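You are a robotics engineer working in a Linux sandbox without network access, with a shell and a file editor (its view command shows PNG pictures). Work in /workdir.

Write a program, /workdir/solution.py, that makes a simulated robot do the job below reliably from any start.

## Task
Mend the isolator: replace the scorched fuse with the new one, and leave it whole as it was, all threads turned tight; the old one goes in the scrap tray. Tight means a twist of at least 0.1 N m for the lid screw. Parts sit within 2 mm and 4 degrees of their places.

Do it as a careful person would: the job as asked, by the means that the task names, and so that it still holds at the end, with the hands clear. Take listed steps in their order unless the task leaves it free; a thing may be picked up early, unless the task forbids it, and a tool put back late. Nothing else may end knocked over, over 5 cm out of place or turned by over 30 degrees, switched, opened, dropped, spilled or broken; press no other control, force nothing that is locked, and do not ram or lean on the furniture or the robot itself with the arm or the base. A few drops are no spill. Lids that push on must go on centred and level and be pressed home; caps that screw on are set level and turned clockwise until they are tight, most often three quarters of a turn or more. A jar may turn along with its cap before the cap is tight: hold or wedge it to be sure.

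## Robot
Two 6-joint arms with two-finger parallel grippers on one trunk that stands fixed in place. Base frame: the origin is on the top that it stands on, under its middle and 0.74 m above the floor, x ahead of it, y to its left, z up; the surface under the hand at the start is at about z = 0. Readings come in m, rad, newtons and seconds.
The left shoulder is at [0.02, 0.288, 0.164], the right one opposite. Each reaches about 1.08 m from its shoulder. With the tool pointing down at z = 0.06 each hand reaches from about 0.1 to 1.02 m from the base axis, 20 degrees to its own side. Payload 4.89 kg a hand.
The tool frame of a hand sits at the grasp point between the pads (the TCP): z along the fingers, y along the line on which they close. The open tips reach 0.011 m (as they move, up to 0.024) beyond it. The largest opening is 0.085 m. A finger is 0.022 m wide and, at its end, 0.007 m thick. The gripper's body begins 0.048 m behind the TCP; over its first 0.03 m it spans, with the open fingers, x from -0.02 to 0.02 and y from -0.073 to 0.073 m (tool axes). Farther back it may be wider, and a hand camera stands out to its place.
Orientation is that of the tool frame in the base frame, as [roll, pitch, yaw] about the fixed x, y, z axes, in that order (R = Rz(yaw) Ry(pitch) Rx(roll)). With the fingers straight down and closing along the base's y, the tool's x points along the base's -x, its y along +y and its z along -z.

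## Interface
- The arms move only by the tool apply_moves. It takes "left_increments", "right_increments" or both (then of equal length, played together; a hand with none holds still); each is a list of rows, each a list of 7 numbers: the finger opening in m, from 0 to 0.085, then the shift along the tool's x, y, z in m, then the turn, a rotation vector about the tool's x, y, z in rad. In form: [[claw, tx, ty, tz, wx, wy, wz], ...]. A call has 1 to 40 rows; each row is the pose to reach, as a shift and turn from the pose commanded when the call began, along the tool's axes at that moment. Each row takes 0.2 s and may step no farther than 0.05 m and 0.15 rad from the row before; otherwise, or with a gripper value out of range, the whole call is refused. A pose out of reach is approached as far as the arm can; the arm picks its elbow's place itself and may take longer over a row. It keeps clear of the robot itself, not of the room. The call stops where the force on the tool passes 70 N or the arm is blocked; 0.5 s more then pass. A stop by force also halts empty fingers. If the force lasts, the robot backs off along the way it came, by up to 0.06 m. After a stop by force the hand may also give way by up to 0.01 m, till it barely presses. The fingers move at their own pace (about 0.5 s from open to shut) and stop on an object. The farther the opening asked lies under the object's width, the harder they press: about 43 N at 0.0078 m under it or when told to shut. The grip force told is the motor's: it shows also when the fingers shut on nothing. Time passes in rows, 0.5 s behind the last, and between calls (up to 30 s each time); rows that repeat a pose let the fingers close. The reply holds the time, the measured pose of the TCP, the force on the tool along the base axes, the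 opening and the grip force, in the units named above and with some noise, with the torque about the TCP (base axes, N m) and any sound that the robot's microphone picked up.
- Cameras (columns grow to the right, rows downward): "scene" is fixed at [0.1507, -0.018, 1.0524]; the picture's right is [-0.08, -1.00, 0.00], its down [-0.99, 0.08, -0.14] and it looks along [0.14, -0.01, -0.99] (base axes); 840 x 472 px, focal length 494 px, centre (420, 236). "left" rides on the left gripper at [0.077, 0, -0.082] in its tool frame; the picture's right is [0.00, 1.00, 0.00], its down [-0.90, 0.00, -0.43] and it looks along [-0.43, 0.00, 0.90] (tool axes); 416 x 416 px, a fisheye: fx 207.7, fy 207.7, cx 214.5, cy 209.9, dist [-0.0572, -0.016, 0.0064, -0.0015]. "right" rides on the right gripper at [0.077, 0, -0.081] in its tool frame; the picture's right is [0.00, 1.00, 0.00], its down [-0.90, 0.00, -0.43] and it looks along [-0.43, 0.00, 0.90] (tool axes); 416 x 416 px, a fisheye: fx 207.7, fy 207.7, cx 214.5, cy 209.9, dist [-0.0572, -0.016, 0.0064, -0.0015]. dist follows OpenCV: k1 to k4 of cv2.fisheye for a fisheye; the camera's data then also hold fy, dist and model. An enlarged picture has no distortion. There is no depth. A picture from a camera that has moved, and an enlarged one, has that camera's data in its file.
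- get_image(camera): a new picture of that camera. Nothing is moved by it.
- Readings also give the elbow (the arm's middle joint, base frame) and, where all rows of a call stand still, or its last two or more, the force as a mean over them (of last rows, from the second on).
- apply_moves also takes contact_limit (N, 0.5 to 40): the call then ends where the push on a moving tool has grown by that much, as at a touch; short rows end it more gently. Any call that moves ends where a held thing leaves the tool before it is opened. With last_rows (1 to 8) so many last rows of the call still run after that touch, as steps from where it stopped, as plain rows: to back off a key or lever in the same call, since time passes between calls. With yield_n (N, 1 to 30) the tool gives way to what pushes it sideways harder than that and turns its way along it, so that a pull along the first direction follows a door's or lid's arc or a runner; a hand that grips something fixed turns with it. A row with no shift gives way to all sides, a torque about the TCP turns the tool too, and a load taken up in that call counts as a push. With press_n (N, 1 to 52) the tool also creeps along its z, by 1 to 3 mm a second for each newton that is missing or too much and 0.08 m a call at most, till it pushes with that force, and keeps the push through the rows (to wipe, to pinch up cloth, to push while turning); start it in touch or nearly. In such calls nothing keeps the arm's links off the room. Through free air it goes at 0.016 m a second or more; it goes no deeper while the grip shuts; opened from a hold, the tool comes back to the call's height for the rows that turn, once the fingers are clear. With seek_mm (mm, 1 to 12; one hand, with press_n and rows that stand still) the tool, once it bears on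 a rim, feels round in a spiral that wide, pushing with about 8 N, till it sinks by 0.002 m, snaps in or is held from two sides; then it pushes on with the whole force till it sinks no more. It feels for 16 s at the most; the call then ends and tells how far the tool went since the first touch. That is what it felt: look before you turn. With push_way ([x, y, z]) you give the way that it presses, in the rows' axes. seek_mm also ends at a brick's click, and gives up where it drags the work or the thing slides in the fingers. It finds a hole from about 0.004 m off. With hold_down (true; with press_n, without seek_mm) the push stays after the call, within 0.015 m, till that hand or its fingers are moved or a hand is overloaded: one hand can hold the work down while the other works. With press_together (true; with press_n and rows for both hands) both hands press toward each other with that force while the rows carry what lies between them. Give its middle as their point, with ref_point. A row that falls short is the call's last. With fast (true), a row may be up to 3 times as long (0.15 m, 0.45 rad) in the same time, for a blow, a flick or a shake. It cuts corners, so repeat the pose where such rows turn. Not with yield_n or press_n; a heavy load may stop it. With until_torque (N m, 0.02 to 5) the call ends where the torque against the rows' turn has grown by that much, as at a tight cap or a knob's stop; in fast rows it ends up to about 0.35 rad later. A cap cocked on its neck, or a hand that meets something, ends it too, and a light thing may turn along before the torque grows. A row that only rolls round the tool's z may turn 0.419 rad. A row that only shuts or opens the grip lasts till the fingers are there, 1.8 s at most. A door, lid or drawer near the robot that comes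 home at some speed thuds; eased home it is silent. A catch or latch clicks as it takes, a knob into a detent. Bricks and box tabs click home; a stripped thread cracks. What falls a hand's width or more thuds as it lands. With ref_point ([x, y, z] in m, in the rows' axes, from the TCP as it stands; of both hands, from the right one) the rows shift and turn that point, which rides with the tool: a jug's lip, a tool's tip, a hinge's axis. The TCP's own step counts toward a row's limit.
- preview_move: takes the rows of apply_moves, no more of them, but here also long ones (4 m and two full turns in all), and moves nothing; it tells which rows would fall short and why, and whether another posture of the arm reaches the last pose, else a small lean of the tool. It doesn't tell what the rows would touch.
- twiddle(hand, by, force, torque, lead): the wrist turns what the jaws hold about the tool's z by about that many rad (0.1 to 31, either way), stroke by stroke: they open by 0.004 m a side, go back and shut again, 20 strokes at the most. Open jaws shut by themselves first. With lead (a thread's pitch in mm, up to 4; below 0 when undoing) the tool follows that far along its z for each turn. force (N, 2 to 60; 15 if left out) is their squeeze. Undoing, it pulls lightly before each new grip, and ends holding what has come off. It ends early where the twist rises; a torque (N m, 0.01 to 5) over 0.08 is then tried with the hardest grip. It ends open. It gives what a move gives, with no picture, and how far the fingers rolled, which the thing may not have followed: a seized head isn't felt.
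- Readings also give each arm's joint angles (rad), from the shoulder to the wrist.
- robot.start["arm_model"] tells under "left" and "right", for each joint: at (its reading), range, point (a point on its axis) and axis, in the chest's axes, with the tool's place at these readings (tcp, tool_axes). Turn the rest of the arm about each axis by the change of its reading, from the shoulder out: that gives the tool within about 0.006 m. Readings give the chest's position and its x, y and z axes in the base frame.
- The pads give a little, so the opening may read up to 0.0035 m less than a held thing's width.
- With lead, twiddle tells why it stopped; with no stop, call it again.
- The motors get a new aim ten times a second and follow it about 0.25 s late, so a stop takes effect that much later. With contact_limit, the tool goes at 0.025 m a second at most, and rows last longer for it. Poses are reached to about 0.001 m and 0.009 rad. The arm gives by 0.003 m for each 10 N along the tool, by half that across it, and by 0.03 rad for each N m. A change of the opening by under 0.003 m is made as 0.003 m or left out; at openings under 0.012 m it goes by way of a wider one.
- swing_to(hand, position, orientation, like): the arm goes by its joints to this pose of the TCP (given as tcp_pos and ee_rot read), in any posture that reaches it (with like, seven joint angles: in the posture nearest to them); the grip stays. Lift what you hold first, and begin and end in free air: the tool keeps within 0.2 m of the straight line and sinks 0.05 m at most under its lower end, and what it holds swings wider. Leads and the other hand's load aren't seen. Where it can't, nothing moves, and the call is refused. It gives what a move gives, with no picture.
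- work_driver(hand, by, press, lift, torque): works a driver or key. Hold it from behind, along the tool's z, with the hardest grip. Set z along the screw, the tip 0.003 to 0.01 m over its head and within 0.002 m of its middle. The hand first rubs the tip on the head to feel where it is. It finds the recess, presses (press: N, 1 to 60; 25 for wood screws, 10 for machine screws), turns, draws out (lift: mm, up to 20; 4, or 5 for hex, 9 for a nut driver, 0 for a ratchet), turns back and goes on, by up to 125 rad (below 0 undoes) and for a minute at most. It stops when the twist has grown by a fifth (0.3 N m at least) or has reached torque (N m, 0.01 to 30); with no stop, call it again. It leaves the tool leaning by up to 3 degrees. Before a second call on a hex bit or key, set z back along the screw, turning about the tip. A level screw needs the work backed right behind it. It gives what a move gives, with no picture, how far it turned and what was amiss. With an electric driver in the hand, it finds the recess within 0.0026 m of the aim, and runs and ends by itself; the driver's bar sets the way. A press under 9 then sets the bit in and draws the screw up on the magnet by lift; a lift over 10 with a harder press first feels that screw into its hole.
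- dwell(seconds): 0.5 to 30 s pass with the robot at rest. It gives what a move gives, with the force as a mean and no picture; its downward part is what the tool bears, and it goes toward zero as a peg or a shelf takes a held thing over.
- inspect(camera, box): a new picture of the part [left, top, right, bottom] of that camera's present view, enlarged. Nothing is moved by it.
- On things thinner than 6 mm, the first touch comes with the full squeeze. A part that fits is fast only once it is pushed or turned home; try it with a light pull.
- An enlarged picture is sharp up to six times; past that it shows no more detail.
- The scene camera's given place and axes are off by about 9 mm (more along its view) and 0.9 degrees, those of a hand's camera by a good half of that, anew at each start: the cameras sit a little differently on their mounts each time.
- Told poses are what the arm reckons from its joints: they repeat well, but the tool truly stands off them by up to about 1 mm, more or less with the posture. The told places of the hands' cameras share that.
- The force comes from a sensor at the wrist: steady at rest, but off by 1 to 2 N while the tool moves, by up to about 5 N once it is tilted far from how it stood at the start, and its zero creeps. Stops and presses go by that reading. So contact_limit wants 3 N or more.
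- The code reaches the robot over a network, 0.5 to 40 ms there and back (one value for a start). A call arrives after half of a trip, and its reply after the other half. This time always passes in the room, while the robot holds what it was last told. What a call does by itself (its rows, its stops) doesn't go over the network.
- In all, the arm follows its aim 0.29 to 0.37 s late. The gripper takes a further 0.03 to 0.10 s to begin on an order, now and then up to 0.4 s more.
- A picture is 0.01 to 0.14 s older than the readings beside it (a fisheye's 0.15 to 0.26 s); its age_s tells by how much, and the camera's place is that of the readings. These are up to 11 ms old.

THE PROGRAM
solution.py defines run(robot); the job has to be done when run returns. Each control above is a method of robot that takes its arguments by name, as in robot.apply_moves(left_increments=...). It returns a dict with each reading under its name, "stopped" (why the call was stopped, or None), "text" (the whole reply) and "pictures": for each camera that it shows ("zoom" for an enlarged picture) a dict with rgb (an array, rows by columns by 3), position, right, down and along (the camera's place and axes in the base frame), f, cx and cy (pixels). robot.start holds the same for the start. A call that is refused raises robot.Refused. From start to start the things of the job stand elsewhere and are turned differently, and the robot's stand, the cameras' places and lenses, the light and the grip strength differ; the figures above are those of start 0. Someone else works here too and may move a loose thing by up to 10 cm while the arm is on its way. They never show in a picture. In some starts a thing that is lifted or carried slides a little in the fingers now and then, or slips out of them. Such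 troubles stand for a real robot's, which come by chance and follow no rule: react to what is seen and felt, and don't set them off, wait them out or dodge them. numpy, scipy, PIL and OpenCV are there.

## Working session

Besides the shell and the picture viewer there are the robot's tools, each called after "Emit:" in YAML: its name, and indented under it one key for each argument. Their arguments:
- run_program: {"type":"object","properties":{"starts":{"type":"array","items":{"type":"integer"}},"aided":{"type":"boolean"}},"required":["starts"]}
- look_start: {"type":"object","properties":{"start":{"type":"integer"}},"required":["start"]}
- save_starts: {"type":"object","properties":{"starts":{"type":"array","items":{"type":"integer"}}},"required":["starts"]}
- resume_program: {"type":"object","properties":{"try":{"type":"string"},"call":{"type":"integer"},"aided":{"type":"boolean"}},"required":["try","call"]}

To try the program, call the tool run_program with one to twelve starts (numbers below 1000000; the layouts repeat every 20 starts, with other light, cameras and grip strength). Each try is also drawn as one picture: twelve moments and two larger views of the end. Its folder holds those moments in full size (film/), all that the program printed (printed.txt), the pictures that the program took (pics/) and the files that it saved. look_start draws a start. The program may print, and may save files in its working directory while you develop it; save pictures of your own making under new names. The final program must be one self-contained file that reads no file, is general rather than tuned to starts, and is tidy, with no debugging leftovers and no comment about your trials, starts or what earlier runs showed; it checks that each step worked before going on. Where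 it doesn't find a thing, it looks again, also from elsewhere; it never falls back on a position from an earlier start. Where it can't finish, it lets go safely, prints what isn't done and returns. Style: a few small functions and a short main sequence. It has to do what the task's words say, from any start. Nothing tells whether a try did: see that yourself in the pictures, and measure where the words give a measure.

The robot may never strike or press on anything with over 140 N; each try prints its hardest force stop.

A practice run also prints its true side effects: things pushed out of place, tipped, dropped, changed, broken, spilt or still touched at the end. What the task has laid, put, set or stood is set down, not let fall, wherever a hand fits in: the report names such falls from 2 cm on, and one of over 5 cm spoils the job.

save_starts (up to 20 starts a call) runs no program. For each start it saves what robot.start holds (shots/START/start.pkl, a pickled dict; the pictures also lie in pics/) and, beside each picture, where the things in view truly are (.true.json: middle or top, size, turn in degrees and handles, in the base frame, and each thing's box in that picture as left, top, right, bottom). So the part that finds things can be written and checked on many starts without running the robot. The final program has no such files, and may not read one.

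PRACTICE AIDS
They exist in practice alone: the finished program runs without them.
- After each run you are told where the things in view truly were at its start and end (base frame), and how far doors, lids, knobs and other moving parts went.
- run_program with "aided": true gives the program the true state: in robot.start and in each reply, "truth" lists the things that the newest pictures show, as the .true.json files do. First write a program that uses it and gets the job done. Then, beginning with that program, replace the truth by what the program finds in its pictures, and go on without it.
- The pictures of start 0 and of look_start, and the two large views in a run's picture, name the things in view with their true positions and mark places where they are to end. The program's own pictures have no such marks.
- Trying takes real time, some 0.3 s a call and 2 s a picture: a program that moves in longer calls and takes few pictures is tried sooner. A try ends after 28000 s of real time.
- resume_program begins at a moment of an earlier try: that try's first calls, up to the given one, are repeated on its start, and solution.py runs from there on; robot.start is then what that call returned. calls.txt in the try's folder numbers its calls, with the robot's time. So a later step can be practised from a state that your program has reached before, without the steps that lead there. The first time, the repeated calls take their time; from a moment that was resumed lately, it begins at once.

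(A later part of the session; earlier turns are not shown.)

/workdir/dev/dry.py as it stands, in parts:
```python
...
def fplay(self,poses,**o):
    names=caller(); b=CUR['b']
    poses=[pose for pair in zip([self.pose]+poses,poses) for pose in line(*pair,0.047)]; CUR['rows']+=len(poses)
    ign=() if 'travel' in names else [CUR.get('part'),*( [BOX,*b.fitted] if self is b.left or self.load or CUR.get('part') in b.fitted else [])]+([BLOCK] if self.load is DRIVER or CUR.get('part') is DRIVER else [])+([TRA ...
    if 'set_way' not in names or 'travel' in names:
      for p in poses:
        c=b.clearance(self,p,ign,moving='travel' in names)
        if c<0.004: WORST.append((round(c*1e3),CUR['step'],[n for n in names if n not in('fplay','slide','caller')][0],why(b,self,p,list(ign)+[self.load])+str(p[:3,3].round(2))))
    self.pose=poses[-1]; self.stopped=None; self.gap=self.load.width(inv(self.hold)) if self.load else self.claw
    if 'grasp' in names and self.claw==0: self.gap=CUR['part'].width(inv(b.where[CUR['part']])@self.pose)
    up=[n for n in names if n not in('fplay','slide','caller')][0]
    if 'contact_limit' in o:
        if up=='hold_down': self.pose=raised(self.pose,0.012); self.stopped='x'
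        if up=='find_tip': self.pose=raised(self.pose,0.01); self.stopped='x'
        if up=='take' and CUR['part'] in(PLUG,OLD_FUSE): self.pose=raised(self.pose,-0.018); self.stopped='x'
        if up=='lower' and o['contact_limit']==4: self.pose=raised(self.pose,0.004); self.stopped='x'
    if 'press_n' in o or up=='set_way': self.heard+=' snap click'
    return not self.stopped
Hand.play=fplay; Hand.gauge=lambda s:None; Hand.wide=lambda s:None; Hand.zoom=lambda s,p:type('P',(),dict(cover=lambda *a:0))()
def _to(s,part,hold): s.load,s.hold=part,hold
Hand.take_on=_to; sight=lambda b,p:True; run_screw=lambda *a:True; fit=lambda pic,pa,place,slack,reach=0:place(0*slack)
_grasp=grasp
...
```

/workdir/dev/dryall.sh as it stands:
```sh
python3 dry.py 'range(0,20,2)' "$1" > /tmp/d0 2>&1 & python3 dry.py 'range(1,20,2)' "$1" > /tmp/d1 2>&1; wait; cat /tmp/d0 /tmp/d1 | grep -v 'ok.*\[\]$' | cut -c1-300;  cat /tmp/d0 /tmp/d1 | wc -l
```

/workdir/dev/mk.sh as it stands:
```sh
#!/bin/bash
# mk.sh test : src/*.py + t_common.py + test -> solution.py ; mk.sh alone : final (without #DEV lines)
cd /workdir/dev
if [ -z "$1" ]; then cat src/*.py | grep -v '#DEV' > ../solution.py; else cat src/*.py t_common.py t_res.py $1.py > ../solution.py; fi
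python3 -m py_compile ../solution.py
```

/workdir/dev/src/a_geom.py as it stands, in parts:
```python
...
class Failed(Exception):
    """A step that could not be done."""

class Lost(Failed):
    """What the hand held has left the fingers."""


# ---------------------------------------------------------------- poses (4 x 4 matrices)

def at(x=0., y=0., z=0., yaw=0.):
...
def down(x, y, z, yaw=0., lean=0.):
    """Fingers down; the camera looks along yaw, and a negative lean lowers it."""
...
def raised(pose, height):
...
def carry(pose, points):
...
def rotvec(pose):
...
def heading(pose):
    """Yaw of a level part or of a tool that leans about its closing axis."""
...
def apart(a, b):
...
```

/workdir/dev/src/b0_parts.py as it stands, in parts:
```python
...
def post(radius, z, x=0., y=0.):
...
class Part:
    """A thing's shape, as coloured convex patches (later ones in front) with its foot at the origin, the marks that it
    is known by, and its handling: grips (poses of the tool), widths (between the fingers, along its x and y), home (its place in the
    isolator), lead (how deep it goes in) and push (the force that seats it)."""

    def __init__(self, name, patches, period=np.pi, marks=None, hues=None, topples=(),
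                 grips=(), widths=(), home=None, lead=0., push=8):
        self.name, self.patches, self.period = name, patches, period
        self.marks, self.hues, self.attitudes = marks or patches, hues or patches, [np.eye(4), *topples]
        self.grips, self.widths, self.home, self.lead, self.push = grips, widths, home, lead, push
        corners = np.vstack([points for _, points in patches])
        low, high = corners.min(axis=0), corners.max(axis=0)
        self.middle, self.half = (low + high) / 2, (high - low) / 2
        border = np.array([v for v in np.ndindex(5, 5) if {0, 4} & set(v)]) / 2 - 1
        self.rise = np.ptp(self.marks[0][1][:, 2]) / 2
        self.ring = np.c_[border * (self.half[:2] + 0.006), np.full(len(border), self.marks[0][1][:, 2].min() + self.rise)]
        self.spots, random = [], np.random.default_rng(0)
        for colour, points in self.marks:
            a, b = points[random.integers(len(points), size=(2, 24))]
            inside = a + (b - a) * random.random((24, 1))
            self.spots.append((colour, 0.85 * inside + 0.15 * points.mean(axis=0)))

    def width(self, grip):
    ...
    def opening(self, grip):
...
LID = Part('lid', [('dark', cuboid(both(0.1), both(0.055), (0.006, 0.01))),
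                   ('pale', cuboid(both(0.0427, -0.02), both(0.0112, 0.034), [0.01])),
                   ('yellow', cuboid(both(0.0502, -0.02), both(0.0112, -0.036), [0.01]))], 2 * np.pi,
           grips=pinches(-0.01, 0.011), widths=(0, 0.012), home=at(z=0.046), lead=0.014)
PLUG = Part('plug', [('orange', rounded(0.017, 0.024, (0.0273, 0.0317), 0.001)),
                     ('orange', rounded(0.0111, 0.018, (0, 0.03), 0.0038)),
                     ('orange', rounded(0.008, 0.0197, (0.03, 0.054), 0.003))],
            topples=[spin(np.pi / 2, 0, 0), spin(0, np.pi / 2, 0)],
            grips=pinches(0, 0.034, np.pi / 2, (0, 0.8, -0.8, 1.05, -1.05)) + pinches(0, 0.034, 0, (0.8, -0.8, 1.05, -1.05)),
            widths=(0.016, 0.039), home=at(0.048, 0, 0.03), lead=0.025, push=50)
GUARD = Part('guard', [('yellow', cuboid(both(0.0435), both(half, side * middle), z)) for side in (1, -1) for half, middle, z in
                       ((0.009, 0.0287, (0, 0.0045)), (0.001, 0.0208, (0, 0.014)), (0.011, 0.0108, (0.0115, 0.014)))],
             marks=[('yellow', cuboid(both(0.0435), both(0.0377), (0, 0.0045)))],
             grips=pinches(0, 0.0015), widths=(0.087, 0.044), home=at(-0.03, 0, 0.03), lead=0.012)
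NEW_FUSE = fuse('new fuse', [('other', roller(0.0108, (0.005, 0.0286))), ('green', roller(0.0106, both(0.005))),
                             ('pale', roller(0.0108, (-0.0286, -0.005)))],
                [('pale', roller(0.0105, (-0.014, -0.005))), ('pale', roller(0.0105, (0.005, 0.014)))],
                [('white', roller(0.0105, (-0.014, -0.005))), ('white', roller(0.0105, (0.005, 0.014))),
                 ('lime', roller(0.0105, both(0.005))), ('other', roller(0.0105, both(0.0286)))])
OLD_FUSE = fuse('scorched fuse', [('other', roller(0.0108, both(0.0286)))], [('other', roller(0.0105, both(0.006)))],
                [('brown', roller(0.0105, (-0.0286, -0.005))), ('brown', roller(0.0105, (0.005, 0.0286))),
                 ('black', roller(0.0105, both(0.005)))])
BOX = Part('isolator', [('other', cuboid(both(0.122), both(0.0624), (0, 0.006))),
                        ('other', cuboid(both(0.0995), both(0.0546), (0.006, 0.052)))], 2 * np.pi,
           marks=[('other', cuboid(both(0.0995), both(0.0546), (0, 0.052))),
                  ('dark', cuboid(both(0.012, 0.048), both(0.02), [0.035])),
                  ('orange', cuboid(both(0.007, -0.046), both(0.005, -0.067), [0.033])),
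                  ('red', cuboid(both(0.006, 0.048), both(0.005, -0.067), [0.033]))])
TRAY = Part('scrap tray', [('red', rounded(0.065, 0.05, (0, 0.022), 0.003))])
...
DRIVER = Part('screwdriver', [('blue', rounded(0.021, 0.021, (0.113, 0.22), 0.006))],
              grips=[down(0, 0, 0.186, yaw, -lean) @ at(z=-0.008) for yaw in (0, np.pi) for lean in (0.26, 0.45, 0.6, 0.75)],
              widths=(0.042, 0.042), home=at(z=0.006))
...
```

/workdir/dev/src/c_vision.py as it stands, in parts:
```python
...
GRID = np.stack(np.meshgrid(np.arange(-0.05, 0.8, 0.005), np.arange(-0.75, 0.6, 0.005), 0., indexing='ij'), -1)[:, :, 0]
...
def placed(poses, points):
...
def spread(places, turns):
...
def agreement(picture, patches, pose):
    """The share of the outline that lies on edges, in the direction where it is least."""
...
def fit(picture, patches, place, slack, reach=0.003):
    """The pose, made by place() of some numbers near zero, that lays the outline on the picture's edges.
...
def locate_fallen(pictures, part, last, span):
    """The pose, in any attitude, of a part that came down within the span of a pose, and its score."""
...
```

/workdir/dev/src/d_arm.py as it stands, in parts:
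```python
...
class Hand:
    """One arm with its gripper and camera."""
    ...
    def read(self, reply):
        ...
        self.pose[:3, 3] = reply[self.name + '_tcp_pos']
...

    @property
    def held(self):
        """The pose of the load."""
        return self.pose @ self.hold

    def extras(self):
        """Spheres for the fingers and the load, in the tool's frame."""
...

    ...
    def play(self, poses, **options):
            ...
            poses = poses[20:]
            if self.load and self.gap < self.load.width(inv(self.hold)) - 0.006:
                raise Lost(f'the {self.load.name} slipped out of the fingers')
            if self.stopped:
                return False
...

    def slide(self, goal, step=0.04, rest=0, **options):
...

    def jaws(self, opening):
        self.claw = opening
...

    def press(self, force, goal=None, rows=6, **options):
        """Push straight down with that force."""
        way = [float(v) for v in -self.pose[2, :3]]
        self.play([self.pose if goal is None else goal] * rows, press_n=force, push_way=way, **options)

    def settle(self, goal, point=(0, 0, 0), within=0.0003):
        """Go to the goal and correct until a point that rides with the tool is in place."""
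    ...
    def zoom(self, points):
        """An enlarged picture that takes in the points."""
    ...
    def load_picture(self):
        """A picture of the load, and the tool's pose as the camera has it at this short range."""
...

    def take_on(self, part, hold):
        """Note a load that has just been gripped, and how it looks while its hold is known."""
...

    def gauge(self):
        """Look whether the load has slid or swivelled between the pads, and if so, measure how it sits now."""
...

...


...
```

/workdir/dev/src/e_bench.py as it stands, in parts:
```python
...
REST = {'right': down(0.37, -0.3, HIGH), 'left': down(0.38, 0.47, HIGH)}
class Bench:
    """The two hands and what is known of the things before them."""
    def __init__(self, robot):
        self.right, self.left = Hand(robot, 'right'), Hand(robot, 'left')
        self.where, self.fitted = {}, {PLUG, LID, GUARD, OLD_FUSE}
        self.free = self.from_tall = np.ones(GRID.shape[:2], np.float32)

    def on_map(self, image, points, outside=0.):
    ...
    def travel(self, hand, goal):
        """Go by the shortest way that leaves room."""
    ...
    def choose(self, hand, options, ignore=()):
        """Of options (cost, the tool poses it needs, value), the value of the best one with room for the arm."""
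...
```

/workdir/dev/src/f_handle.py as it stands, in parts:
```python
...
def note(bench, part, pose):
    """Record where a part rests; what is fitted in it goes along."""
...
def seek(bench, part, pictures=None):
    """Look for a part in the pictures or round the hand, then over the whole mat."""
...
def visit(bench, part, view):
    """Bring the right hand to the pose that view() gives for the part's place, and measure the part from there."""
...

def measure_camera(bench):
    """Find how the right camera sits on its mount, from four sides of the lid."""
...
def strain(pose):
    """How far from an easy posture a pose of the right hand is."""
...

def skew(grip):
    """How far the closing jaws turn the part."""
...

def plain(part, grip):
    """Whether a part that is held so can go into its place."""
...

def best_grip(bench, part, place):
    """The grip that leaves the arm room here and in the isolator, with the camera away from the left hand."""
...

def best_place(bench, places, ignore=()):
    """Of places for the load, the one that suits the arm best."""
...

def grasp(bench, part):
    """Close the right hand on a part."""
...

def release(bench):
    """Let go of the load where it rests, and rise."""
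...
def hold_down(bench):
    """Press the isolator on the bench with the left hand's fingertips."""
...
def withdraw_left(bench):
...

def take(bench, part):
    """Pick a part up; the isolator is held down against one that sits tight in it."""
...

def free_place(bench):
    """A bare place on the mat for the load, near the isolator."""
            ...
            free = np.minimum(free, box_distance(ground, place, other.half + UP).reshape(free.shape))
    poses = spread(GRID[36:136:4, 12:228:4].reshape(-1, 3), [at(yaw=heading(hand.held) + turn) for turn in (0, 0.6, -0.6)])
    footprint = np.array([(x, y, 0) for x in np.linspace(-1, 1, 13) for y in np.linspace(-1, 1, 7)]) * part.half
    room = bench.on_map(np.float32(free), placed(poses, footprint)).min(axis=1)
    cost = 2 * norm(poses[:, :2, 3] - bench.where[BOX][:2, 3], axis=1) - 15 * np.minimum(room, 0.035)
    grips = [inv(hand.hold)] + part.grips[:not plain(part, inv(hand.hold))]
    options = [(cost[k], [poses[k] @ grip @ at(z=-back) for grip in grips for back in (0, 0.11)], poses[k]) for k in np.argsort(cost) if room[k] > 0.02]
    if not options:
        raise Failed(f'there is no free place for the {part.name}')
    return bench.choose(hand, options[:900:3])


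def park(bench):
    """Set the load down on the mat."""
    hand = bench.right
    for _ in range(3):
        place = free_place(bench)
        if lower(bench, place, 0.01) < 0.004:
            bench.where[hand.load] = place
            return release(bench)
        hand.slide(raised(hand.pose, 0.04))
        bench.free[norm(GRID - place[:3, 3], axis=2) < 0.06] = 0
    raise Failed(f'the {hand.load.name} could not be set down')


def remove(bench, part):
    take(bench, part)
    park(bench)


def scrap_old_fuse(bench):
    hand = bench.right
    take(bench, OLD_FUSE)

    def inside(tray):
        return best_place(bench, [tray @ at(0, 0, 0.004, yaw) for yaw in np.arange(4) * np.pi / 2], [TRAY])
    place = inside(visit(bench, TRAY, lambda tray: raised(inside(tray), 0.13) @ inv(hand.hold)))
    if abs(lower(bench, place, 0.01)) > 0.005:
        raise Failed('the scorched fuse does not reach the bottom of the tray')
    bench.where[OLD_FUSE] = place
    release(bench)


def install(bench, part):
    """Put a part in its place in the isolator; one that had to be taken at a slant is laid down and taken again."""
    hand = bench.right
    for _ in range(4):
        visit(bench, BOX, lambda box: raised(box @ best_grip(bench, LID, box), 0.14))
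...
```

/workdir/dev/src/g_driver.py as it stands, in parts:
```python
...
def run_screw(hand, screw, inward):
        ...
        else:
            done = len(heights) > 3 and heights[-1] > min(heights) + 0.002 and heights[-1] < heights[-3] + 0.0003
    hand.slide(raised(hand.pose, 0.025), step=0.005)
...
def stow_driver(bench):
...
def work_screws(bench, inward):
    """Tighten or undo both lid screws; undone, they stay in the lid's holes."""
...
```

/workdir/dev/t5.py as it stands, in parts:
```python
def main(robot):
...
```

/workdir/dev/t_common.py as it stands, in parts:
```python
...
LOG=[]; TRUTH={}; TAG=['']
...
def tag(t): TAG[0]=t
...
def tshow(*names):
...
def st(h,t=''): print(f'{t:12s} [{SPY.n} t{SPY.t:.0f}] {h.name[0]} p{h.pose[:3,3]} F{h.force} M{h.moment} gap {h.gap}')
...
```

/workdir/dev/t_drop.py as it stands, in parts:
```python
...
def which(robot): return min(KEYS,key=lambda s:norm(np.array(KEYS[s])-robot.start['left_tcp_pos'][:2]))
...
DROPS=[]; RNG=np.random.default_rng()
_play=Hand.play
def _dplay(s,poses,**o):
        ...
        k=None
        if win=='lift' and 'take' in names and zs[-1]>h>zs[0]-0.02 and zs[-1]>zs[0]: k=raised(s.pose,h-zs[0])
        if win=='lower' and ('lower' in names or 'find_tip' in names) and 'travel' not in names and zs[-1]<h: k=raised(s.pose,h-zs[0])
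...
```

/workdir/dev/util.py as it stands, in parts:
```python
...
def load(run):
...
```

```bash
cd /workdir/dev; cp -r src src_036; python3 - <<'EOF'
import re
def sub(f,a,b):
    s=open(f).read(); assert s.count(a)==1,(f,a,s.count(a)); open(f,'w').write(s.replace(a,b))
def cut(f,a,b,new):
    s=open(f).read(); i=s.index(a); j=s.index(b,i) if b else len(s); open(f,'w').write(s[:i]+new+s[j:])
F='src/f_handle.py'; D='src/d_arm.py'
sub('src/a_geom.py','''class Lost(Failed):
    """What the hand held has left the fingers."""


''','')
sub(D,'''            if self.load and self.gap < self.load.width(inv(self.hold)) - 0.006:
                raise Lost(f'the {self.load.name} slipped out of the fingers')
''','''            if self.slipped or 'left the tool' in str(self.stopped):
                raise Failed('something slipped out of the fingers')
''')
sub(D,'''    def extras(self):''','''    @property
    def slipped(self):
        return self.load and self.gap < self.load.width(inv(self.hold)) - 0.006

    def extras(self):''')
sub(D,'''    def jaws(self, opening):''','''    def dwell(self, seconds):
        self.read(self.robot.dwell(seconds=seconds))

    def jaws(self, opening):''')
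cut(D,'    def take_on(','    def gauge(','''    def note_look(self):
        """Note how the load looks right after it was gripped, while its hold is known."""
        part, (picture, tool) = self.load, self.load_picture()
        seen = fit(picture, part.patches, lambda n: tool @ at(*n) @ self.hold, np.full(3, 0.001))
        print('   bias', part.name, (inv(self.pose) @ seen @ inv(self.hold))[:3, 3] * 1e3, round(agreement(picture, part.patches, seen), 2)) #DEV
        if agreement(picture, part.patches, seen) > 0.55:
            self.bias = inv(self.pose) @ seen @ inv(self.hold)

''')
sub('src/e_bench.py',"self.where, self.fitted = {}, {PLUG, LID, GUARD, OLD_FUSE}","self.where, self.fitted, self.fallen = {}, {PLUG, LID, GUARD, OLD_FUSE}, None")
sub(F,'''def measure_camera(bench):''','''def views_round(bench, part, span):
    """Pictures from three sides of the place where a part was last."""
    hand, (x, y), pictures = bench.right, bench.where[part][:2, 3], []
    hand.claw, z = 0.085, 0.14 + 0.75 * span
    for roll in (1.7, 0, -1.7):
        yaw = np.arctan2(y + 0.42, x - 0.06) + roll - 0.3
        poses = [down(x, y, z + extra, yaw + turn) for extra in (0, 0.05, 0.1, 0.18) for turn in (0, 0.4, -0.4, 0.8, -0.8)]
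        bench.travel(hand, bench.choose(hand, [(3 * pose[2, 3], [pose], pose) for pose in poses]))
        pictures.append(hand.zoom(post(norm(part.half) + span, (0.02, 0.05), x, y)))
        LOG[-1].update(kind='fallen', part=part.name, last=bench.where[part], span=span) #DEV
    return pictures


def find_fallen(bench, part):
    """Look for a part that has left the fingers: close by, then farther round, then all over the mat."""
    near = True
    for _ in range(5):
        last, span = bench.where[part], 0.04 if near else 0.12
        pose, score = locate_fallen(views_round(bench, part, span), part, last, span)
        print('   fallen', part.name, span, round(score, 2), pose[:3, 3], np.degrees([heading(pose), np.arccos(pose[2, 2])])); tshow(part.name.split()[-1]) #DEV
        if score > 0.4:
            bench.where[part] = pose
            if near and apart(pose, last) < 0.035:
                return pose
        elif not near:
            seek(bench, part)
        near = score > 0.4 or not near
    raise Failed(f'the fallen {part.name} is not to be made out')


def measure_camera(bench):''')
cut(F,'def skew(','def plain(','')
cut(F,'def best_grip(','def best_place(','''def best_grip(bench, part, place, grips=None):
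    """The grip that leaves the arm room here and in the isolator, with the camera away from the left hand."""
    places = [place, raised(place, 0.08)] + ([bench.where[BOX] @ part.home] if part in (LID, GUARD, PLUG) and not grips else [])
    options = []
    for grip in grips or part.grips:
        cost = strain(place @ grip) + 0.7 * (not plain(part, grip)) + 0.3 * (place @ grip)[1, 0] * (part is OLD_FUSE)
        if plain(part, grip) or part not in bench.fitted:
            options.append((cost, [place @ grip @ at(z=-0.11)] + [each @ grip for each in places], grip))
    return bench.choose(bench.right, options, [part])


''')
cut(F,'def grasp(','def release(','''def pinch(bench, part, grip):
    """Go in along the fingers and close them on a part; False if they meet something or do not find it."""
    hand, goal = bench.right, bench.where[part] @ grip
    hand.claw = part.opening(grip)
    hand.settle(goal @ at(z=-0.035 - 0.025 * (part is DRIVER)))
    if not hand.slide(goal, step=0.005, rest=1, contact_limit=6):
        hand.slide(hand.pose @ at(z=-0.0015))
    x, _, z = (inv(hand.pose) @ goal)[:3, 3]
    if z < 0.006:
        hand.jaws(0)
        st(hand, 'grasp') #DEV
        if abs(hand.gap - part.width(grip)) < 0.003:
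            hand.load, hand.hold = part, at(x, 0, z) @ inv(grip)
            return True
        hand.jaws(part.opening(grip))
    print('!! pinch', part.name, round(z, 4), hand.gap) #DEV
    hand.slide(hand.pose @ at(z=-0.06))
    return False


def grasp(bench, part):
    """Find a part and close the right hand on it."""
    hand = bench.right
    for _ in range(4):
        hand.claw = part.opening(part.grips[0])
        place = visit(bench, part, lambda place: place @ best_grip(bench, part, place) @ at(z=-0.11))
        grip = best_grip(bench, part, place)
        if norm(rotvec(inv(hand.pose) @ place @ grip)) < 0.5 and pinch(bench, part, grip):
            return hand.note_look()
    raise Failed(f'the {part.name} could not be gripped')


''')
cut(F,'def take(','def free_place(','''def lift(bench):
    """Raise the load; the isolator is held down against one that sits tight in it, and one that stays is let go."""
    hand, part = bench.right, bench.right.load
    start, clear = hand.pose, raised(hand.pose, 0.018)
    free = hand.slide(clear, step=0.002, contact_limit=7)
    if not free and part is not LID:
        hold_down(bench)
        free = hand.slide(clear, step=0.002)
        withdraw_left(bench)
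    if not free:
        hand.slide(start, step=0.003, contact_limit=10)
        release(bench)
        raise Failed(f'the {part.name} does not come out')
    bench.fitted.discard(part)
    hand.slide(raised(clear, 0.065 if part is DRIVER else 0.035), step=0.02)


def take(bench, part):
    grasp(bench, part)
    lift(bench)


def lower(bench, place, lead=0.01):
    """Bring the load down at a place until it touches; gives how far above the place that is."""
    hand = bench.right
    bench.travel(hand, raised(place, lead + 0.05) @ inv(hand.hold))
    hand.gauge()
    if hand.slide(raised(place, lead + 0.008) @ inv(hand.hold), step=0.005, contact_limit=5):
        hand.settle(raised(place, lead + 0.004) @ inv(hand.hold), hand.hold[:3, 3])
        print('   settled', (hand.held - place)[:3, 3] * 1e3) #DEV
        hand.slide(raised(place, -0.008) @ inv(hand.hold), step=0.003, contact_limit=4)
    print('   touched', (hand.held - place)[:3, 3] * 1e3, hand.force) #DEV
    return hand.held[2, 3] - place[2, 3]


''')
sub(F,"np.minimum(room, 0.035)","np.minimum(room, 0.045)")
cut(F,'def park(',None,'''def park(bench):
    """Set the load down on the mat."""
    hand = bench.right
    for _ in range(3):
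        place = free_place(bench)
        if lower(bench, place) < 0.01:
            bench.where[hand.load] = place
            return release(bench)
        hand.slide(raised(hand.pose, 0.04))
        bench.free[norm(GRID - place[:3, 3], axis=2) < 0.06] = 0
    raise Failed(f'the {hand.load.name} could not be set down')


def seat(bench):
    """Press the load home in the isolator; if it does not go home, lift it out again."""
    hand, part = bench.right, bench.right.load
    place, hand.heard = bench.where[BOX] @ part.home, ''
    if part is NEW_FUSE:
        place = best_place(bench, [place, place @ at(yaw=np.pi)], [BOX])
    height = lower(bench, place, part.lead)
    if -0.005 < height < part.lead + 0.002:
        height = hand.press(8) - place[2, 3]
        print('   pressed', (hand.held - place)[:3, 3] * 1e3, hand.force) #DEV
    if (-0.005 if part.snaps else 0.0012) < height < part.lead - 0.003:
        height = hand.press(50 if part.snaps else 15, rows=10) - place[2, 3]
        print('   pushed', (hand.held - place)[:3, 3] * 1e3, hand.force) #DEV
    if -0.006 < height < 0.002 and ('snap' in hand.heard or not part.snaps):
        bench.fitted.add(part)
        note(bench, BOX, bench.where[BOX])
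        return True
    bench.where[part], bench.fallen = hand.held, part
    lift(bench)
    bench.fallen = None
    return False
''')
open('src/h_job.py','w').write('''

# ---------------------------------------------------------------- mishaps

def scrapped(bench):
    x, y, z = carry(inv(bench.where[TRAY]) @ bench.where[OLD_FUSE], OLD_FUSE.middle)
    return abs(x) < 0.055 and abs(y) < 0.04 and z < 0.022


def free_hands(bench):
    """Put away what is still held, note what has fallen, and bring the left hand clear."""
    hand = bench.right
    hand.dwell(1)
    if hand.slipped:
        bench.fallen, bench.where[hand.load] = hand.load, hand.held
        bench.fitted.discard(hand.load)
    if hand.slipped or hand.load in bench.fitted:
        release(bench)
    if apart(bench.left.pose, REST['left']) > 0.02:
        withdraw_left(bench)
    if hand.load is DRIVER:
        stow_driver(bench)
    elif hand.load:
        park(bench)


def retrieve(bench, part):
    """Pick up a part that has fallen, however it lies, and set it down on the mat."""
    if part is DRIVER:
        return seek(bench, DRIVER)
    grips = part.grips
    for _ in range(4):
        place = find_fallen(bench, part)
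        if part is OLD_FUSE and scrapped(bench):
            return
        grip = best_grip(bench, part, place, grips)
        bench.travel(bench.right, place @ grip @ at(z=-0.11))
        if pinch(bench, part, grip):
            lift(bench)
            return park(bench)
        grips = [other for other in part.grips if part.width(other) != part.width(grip)] or grips
    raise Failed(f'the fallen {part.name} could not be picked up')


def perform(bench, step, *arguments):
    """Do a step; after a mishap, put things in order and try again. False if it can't be done."""
    for attempt in range(5):
        try:
            if attempt:
                free_hands(bench)
            if bench.fallen:
                retrieve(bench, bench.fallen)
                bench.fallen = None
            step(bench, *arguments)
            return True
        except Exception as mishap:
            print(f'Mishap: {mishap}')
            print('!! mishap', SPY.n, round(SPY.t), mishap); traceback.print_exc(file=sys.stdout) #DEV
    return False


def stand_clear(bench):
    """End with both hands at rest; a load that is still held is set down where it is."""
    hand = bench.right
    if hand.load:
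        hand.slide(raised(hand.pose, -hand.held[2, 3] - 0.01), step=0.005, contact_limit=5)
        release(bench)
    bench.travel(hand, REST['right'])


# ---------------------------------------------------------------- the job

def remove(bench, part):
    if part in bench.fitted:
        take(bench, part)
        park(bench)


def open_lid(bench):
    if LID in bench.fitted:
        work_screws(bench, inward=False)
        remove(bench, LID)


def scrap_old_fuse(bench):
    def inside(tray):
        return best_place(bench, [tray @ at(0, 0, 0.004, yaw) for yaw in np.arange(4) * np.pi / 2], [TRAY])
    if not scrapped(bench):
        take(bench, OLD_FUSE)
        place = inside(visit(bench, TRAY, lambda tray: raised(inside(tray), 0.13) @ inv(bench.right.hold)))
        if lower(bench, place) > 0.012:
            raise Failed('the scorched fuse does not reach the bottom of the tray')
        bench.where[OLD_FUSE] = place
        release(bench)


def install(bench, part):
    """Put a part in its place in the isolator; one that had to be taken at a slant is laid down and taken again."""
    for _ in range(3):
        visit(bench, BOX, lambda box: raised(box @ best_grip(bench, LID, box), 0.14))
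        take(bench, part)
        if plain(part, inv(bench.right.hold)) and (seat(bench) or seat(bench)):
            return release(bench)
        park(bench)
    raise Failed(f'the {part.name} does not go home')


STEPS = (('find the things', get_ready),
         ('pull the plug', remove, PLUG),
         ('undo the screws and take the lid off', open_lid),
         ('take the guard off', remove, GUARD),
         ('put the scorched fuse in the scrap tray', scrap_old_fuse),
         ('press the new fuse in', install, NEW_FUSE),
         ('put the guard back', install, GUARD),
         ('put the lid back', install, LID),
         ('tighten the lid screws', work_screws, True),
         ('press the plug home', install, PLUG))


def run(robot):
    bench = Bench(robot)
    for index, (name, *step) in enumerate(STEPS):
        print('==', name, SPY.n, round(SPY.t)); tag(name) #DEV
        if not perform(bench, *step):
            print('Not done:', '; '.join(name for name, *_ in STEPS[index:]))
            break
    else:
        print('The isolator is mended.')
    perform(bench, stand_clear)
''')
sub(D,'''        """Push straight down with that force."""''','''        """Push the load straight down with that force; gives the height that it has then."""''')
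sub(D,'''push_way=way, **options)
''','''push_way=way, **options)
        return self.held[2, 3]
''')
P='src/b0_parts.py'
sub(P,"lead=0., push=8)","lead=0., snaps=False)")
sub(P,"self.lead, self.push = grips, widths, home, lead, push","self.lead, self.snaps = grips, widths, home, lead, snaps")
sub(P,"push=45","snaps=True"); sub(P,"push=50","snaps=True"); sub(P,"and push (the force that seats it)","and snaps (whether it needs a firm push)")
G='src/g_driver.py'
sub(G,"done = len(heights) > 3 and heights[-1] > min(heights) + 0.002 and heights[-1] < heights[-3] + 0.0003","done = len(heights) > 3 and min(0.0043, min(heights) + 0.002) < heights[-1] < heights[-3] + 0.0003")
EOF
grep -n "Lost\|skew\|take_on" src/*.py *.py | grep -v "^e[0-9]\|^t[1-4]"
```

```text
dry.py:29:Hand.take_on=_to; sight=lambda b,p:True; run_screw=lambda *a:True; fit=lambda pic,pa,place,slack,reach=0:place(0*slack)
plan.py:26:            out.append(f"{part.name[:4]} {c*1e3:3.0f} L{np.arcsin((at(yaw=-heading(g))@g)[0,2])*-1:.2f} k{skew(g):.1f} w{part.width(g)*1e3:.0f}".replace('L-0.00','').replace('L0.00','').replace('k0.0','').replace('k-0.0',''))
t6.py:21:            print('!! DROP',part.name,win,h,round(d,4)); raise Lost(f'the {part.name} slipped')
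t6.py:33:    except Lost:
t_drop.py:21:            print('!! DROP',part.name,win,h,round(d,4)); raise Lost(f'the {part.name} slipped')
```

```bash
cd /workdir/dev; cat > ed.py <<'EOF'
def sub(f,a,b):
    s=open(f).read(); assert s.count(a)==1,(f,a,s.count(a)); open(f,'w').write(s.replace(a,b))
def cut(f,a,b,new):
    s=open(f).read(); i=s.index(a); j=s.index(b,i) if b else len(s); open(f,'w').write(s[:i]+new+s[j:])
A,P,V,D,E,F,G,H=['src/'+n+'.py' for n in 'a_geom b0_parts c_vision d_arm e_bench f_handle g_driver h_job'.split()]
EOF
python3 - <<'EOF'
from ed import *
sub(F,'''    bench.fitted.discard(part)
    hand.slide(raised(clear''','''    bench.fitted.discard(part)
    bench.fallen = None
    hand.slide(raised(clear''')
sub(F,'''    lift(bench)
    bench.fallen = None
''','''    lift(bench)
''')
cut(F,'    poses = spread(GRID[36','    if not options:','''    footprint = np.array([(x, y, 0) for x in np.linspace(-1, 1, 13) for y in np.linspace(-1, 1, 7)]) * part.half
    grips = [inv(hand.hold)] + part.grips[:not plain(part, inv(hand.hold))]
    options = []
    for turn in (0, 0.6, -0.6, 1.6, -1.6, 3.1):
        poses = spread(GRID[36:136:4, 12:228:4].reshape(-1, 3), [at(yaw=heading(hand.pose) - heading(grips[0]) + turn)])
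        room = bench.on_map(np.float32(free), placed(poses, footprint)).min(axis=1)
        cost = 2 * norm(poses[:, :2, 3] - bench.where[BOX][:2, 3], axis=1) - 15 * np.minimum(room, 0.045) + 0.1 * abs(turn)
        options += [(cost[k], [poses[k] @ grip @ at(z=-back) for grip in grips for back in (0, 0.11)], poses[k])
                    for k in np.argsort(cost)[:240:3] if room[k] > 0.02]
''')
sub(F,"options[:900:3])","options)")
sub(H,"    if hand.slipped or hand.load in bench.fitted:","    if hand.load and hand.load in (bench.fallen, *bench.fitted):")
cut(H,'def perform(','# ---------------------------------------------------------------- the job','''def recover(bench):
    free_hands(bench)
    if bench.fallen:
        retrieve(bench, bench.fallen)
        bench.fallen = None


def stand_clear(bench):
    """Bring the right hand to rest; a load that could not be put away is set down where it is."""
    hand = bench.right
    if hand.load:
        hand.slide(raised(hand.pose, -hand.held[2, 3] - 0.01), step=0.005, contact_limit=5)
        release(bench)
    bench.travel(hand, REST['right'])


def succeeds(bench, action, *arguments):
    try:
        action(bench, *arguments)
    except Exception as mishap:
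        print(f'Mishap: {mishap}')
        print('!! mishap', SPY.n, round(SPY.t), mishap); traceback.print_exc(file=sys.stdout) #DEV
        return False
    return True


def perform(bench, *step):
    """Do a step; after a mishap, put things in order and try again. False if it can't be done."""
    return succeeds(bench, *step) or any(succeeds(bench, recover) and succeeds(bench, *step) for _ in range(4))


''')
sub(H,"    perform(bench, stand_clear)\n","    succeeds(bench, free_hands)\n    succeeds(bench, stand_clear)\n")

# dev harness
sub('t_common.py','def run(robot):\n','_run=run\ndef run(robot):\n')
open('t5.py','w').write('def main(robot): _run(robot); print("== end",SPY.n,round(SPY.t))\n')
sub('t_drop.py',"raise Lost(f'the {part.name} slipped')","_play(s,[s.pose]*3)")
sub('t_drop.py',"if win=='lift' and 'take' in names","if win=='lift' and 'lift' in names")
sub('dry.py','''def _to(s,part,hold): s.load,s.hold=part,hold
Hand.take_on=_to;''','''Hand.note_look=lambda s:None;''')
sub('dry.py',"if up=='take' and","if up=='lift' and")
sub('dry.py',"self.pose=raised(self.pose,0.004); self.stopped","self.pose=raised(self.pose,0.008); self.stopped")
sub('plan.py'," k{skew(g):.1f}","")
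EOF
cat util.py; bash dryall.sh '[None]'
```

```text
import glob,pickle,sys
src=''.join(open(f).read() for f in sorted(glob.glob('/workdir/dev/src/*.py')))
src='\n'.join(l for l in src.split('\n') if '#DEV' not in l)
exec(compile(src,'core','exec'))
PARTS={p.name:p for p in list(globals().values()) if isinstance(p,Part)}
np.set_printoptions(precision=4, suppress=True, linewidth=200)
def load(run):
    L=pickle.load(open(glob.glob(f'/workdir/runs/{run}/log.pkl')[0],'rb'))
    for e in L:
        if 'pic' in e: e['pic']['rgb']=cv2.imdecode(np.frombuffer(e['pic']['rgb'],np.uint8),1)
    return L
def truths(L):
    T={}
    for e in L:
        for t in e.get('truth') or []: T[t['name']]=t
    return T
def tpose(t,z=0): return at(*t['centre'][:2],z,np.radians(t['yaw']))
def ortho(pic,pose,z,hx,hy,res=0.00025,grid=0.01):
    xs,ys=np.arange(-hx,hx,res),np.arange(hy,-hy,-res); X,Y=np.meshgrid(xs,ys)
    u=pic.project(carry(pose,np.dstack([X,Y,np.full_like(X,z)]))).astype(np.float32)
    im=cv2.remap(pic.data['rgb'],u,None,cv2.INTER_LINEAR)
    if grid:
        for g in np.arange(-0.3,0.3,grid):
            c=(255,0,255) if abs(g/0.05-round(g/0.05))<1e-3 else (0,255,255)
            for h in np.arange(-0.3,0.3,grid):
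                cv2.circle(im,(int(round((g+hx)/res)),int(round((hy-h)/res))),2 if abs(h)<1e-6 else 1,c,-1)
    return im
def show(ims,cols=4,out='/tmp/a.png'):
    h=max(i.shape[0] for i in ims); w=max(i.shape[1] for i in ims); rows=-(-len(ims)//cols)
    W=np.zeros((rows*h,cols*w,3),np.uint8)
    for k,i in enumerate(ims): W[k//cols*h:k//cols*h+i.shape[0],k%cols*w:k%cols*w+i.shape[1]]=i
    cv2.imwrite(out,W[...,::-1])
def PIC(e,mount=np.eye(4)): return Picture(e['pic'],e['pose'],e['gap'],mount)
def draw(pic,patches,pose,k=2,reach=2.5):
    im=cv2.resize(pic.data['rgb'],None,fx=k,fy=k,interpolation=cv2.INTER_CUBIC)
    m=cv2.resize(pic.clear,None,fx=k,fy=k)<0.5; im[m]=im[m]*0.7+np.array([0,0,70])
    if pose is None: return im
    rim,n,g=edges(pic,patches,pose,reach)
    if not len(rim): return im
    err=misfit(pic,pose,rim,n,g); tol=max(1.2,0.0006*pic.pixels_per_metre(pose[:3,3]))
    for u,e in zip(pic.project(carry(pose,rim)),err):
        cv2.circle(im,tuple(int(round(((v+.5)*k-.5)*8)) for v in u),10,(0,255,0) if abs(e)<tol else (255,0,255),-1,cv2.LINE_AA,3)
    return im
def label(im,t): cv2.putText(im,t,(4,14),cv2.FONT_HERSHEY_SIMPLEX,0.5,(255,255,0),1,cv2.LINE_AA); return im
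def wire(p,patches,pose,size=500):
    im=cv2.resize(p.data['rgb'],(size,size),interpolation=cv2.INTER_CUBIC); k=size/p.rgb.shape[0]
    for c,pts in patches:
        h=cv2.convexHull((((p.project(carry(pose,pts))+.5)*k-.5)*8).astype(np.int32)); cv2.polylines(im,[h],True,(255,0,255),1,cv2.LINE_AA,3)
    return im
def dimfit(make,n0,views,steps,rounds=((8,3),(5,3),(3,3),(2.5,3))):
    """make(n)->patches; views: list of (pic, n->pose). Gauss-Newton on support distances."""
    n=np.array(n0,float); steps=np.array(steps,float)
    for reach,its in rounds:
        M=[]
        for p,pl in views:
            pa=make(n); ms=[]
            hull=[p.project(carry(pl(n),q)) for _,q in pa]
            rim,nr,g=edges(p,pa,pl(n),reach); ok=np.isfinite(g); rim,nr,g=rim[ok],nr[ok],g[ok]
            u=p.project(carry(pl(n),rim)); d=np.array([np.abs((h@nr.T).max(0)-(u*nr).sum(1))+ 99*np.array([abs(cv2.pointPolygonTest(cv2.convexHull(h.astype(np.float32)),(float(a),float(b)),True))>1.5 for a,b in u]) for h in hull])
            idx=d.argmin(0); M.append((u,nr,g,idx))
        def sd(h,u):
            H=cv2.convexHull(h.astype(np.float32))[:,0].astype(float); e=np.roll(H,-1,0)-H; N=e[:,::-1]*[1,-1]/(norm(e,axis=1,keepdims=True)+1e-9)
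            return ((u[:,None]-H)*N).sum(-1).max(1)
        def err(v):
            out=[]; pa=make(v)
            for (p,pl),(u,nr,g,idx) in zip(views,M):
                e=u+nr*(g-(u*nr).sum(1))[:,None]; r=np.zeros(len(u))
                for k,(_,q) in enumerate(pa):
                    if (idx==k).any(): r[idx==k]=sd(p.project(carry(pl(v),q)),e[idx==k])
                out.append(r/(1+(r/(reach/3))**2)**.5)
            return np.r_[np.concatenate(out),(v-n0)/steps*0.1]
        for _ in range(its):
            e0=err(n); J=np.array([(err(n+np.eye(len(n))[i]*steps[i]*0.2)-err(n-np.eye(len(n))[i]*steps[i]*0.2))/0.4 for i in range(len(n))]).T
            n=n-steps*np.linalg.lstsq(J,e0,rcond=None)[0]
    print('median',np.median(np.abs(err(n))),len(e0)); return n
2  FAIL press the plug hom: there is no room for the arm['take', 'lift', 'hold_down', 'choose'] (np.float64(1.0), np.float64(0.26), np.float64(0.065), np.float64(1.0), np.float64(0.26), np.float64(0.065)) 1411 5s []
8  ok (np.float64(1.0), np.float64(0.26), np.float64(0.05), np.float64(1.0), np.float64(0.26), np.float64(0.05)) 1545 5s [(-5, 'press the plug hom', 'hold_down', 'post19:-5[ 0.19 -0.15  0.08]'), (-5, 'press the plug hom', 'press', 'post19:-5[ 0.19 -0.15  0.09]'), (-5, 'press the plug hom', 'withdraw
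7  FAIL press the plug hom: there is no room for the arm['take', 'lift', 'hold_down', 'choose'] (np.float64(1.0), np.float64(0.26), np.float64(0.073), np.float64(1.0), np.float64(0.26), np.float64(0.073)) 1457 6s []
20
```

```bash
cd /workdir/dev; python3 - <<'EOF'
from ed import *
sub('dry.py',"CUR['part'] in(PLUG,OLD_FUSE):","CUR['part'] in(PLUG,OLD_FUSE) and CUR['part'] in b.fitted:")
EOF
bash dryall.sh '[None]'
cat t_drop.py > t8.py; cat >> t8.py <<'EOF'

PLAN={1:[('pull','plug','lift',0.075)],4:[('pull','plug','carry',2)],5:[('undo','lid','lift',0.09)],6:[('guard off','guard','lift',0.075)],
 11:[('scrap','scorched fuse','lift',0.065)],12:[('new fuse','new fuse','lower',0.065)],14:[('guard back','guard','lower',0.075)],17:[('lid back','lid','lower',0.085)],
 18:[('plug home','plug','lower',0.085)],19:[('scrap','scorched fuse','carry',3)],2:[('plug home','plug','lift',0.05)],3:[('undo','screwdriver','lift',0.055)]}
def main(robot):
    DROPS.extend(PLAN.get(which(robot),[])); _run(robot); print("== end",SPY.n,round(SPY.t))
EOF
./mk.sh t8
```

```text
20
```

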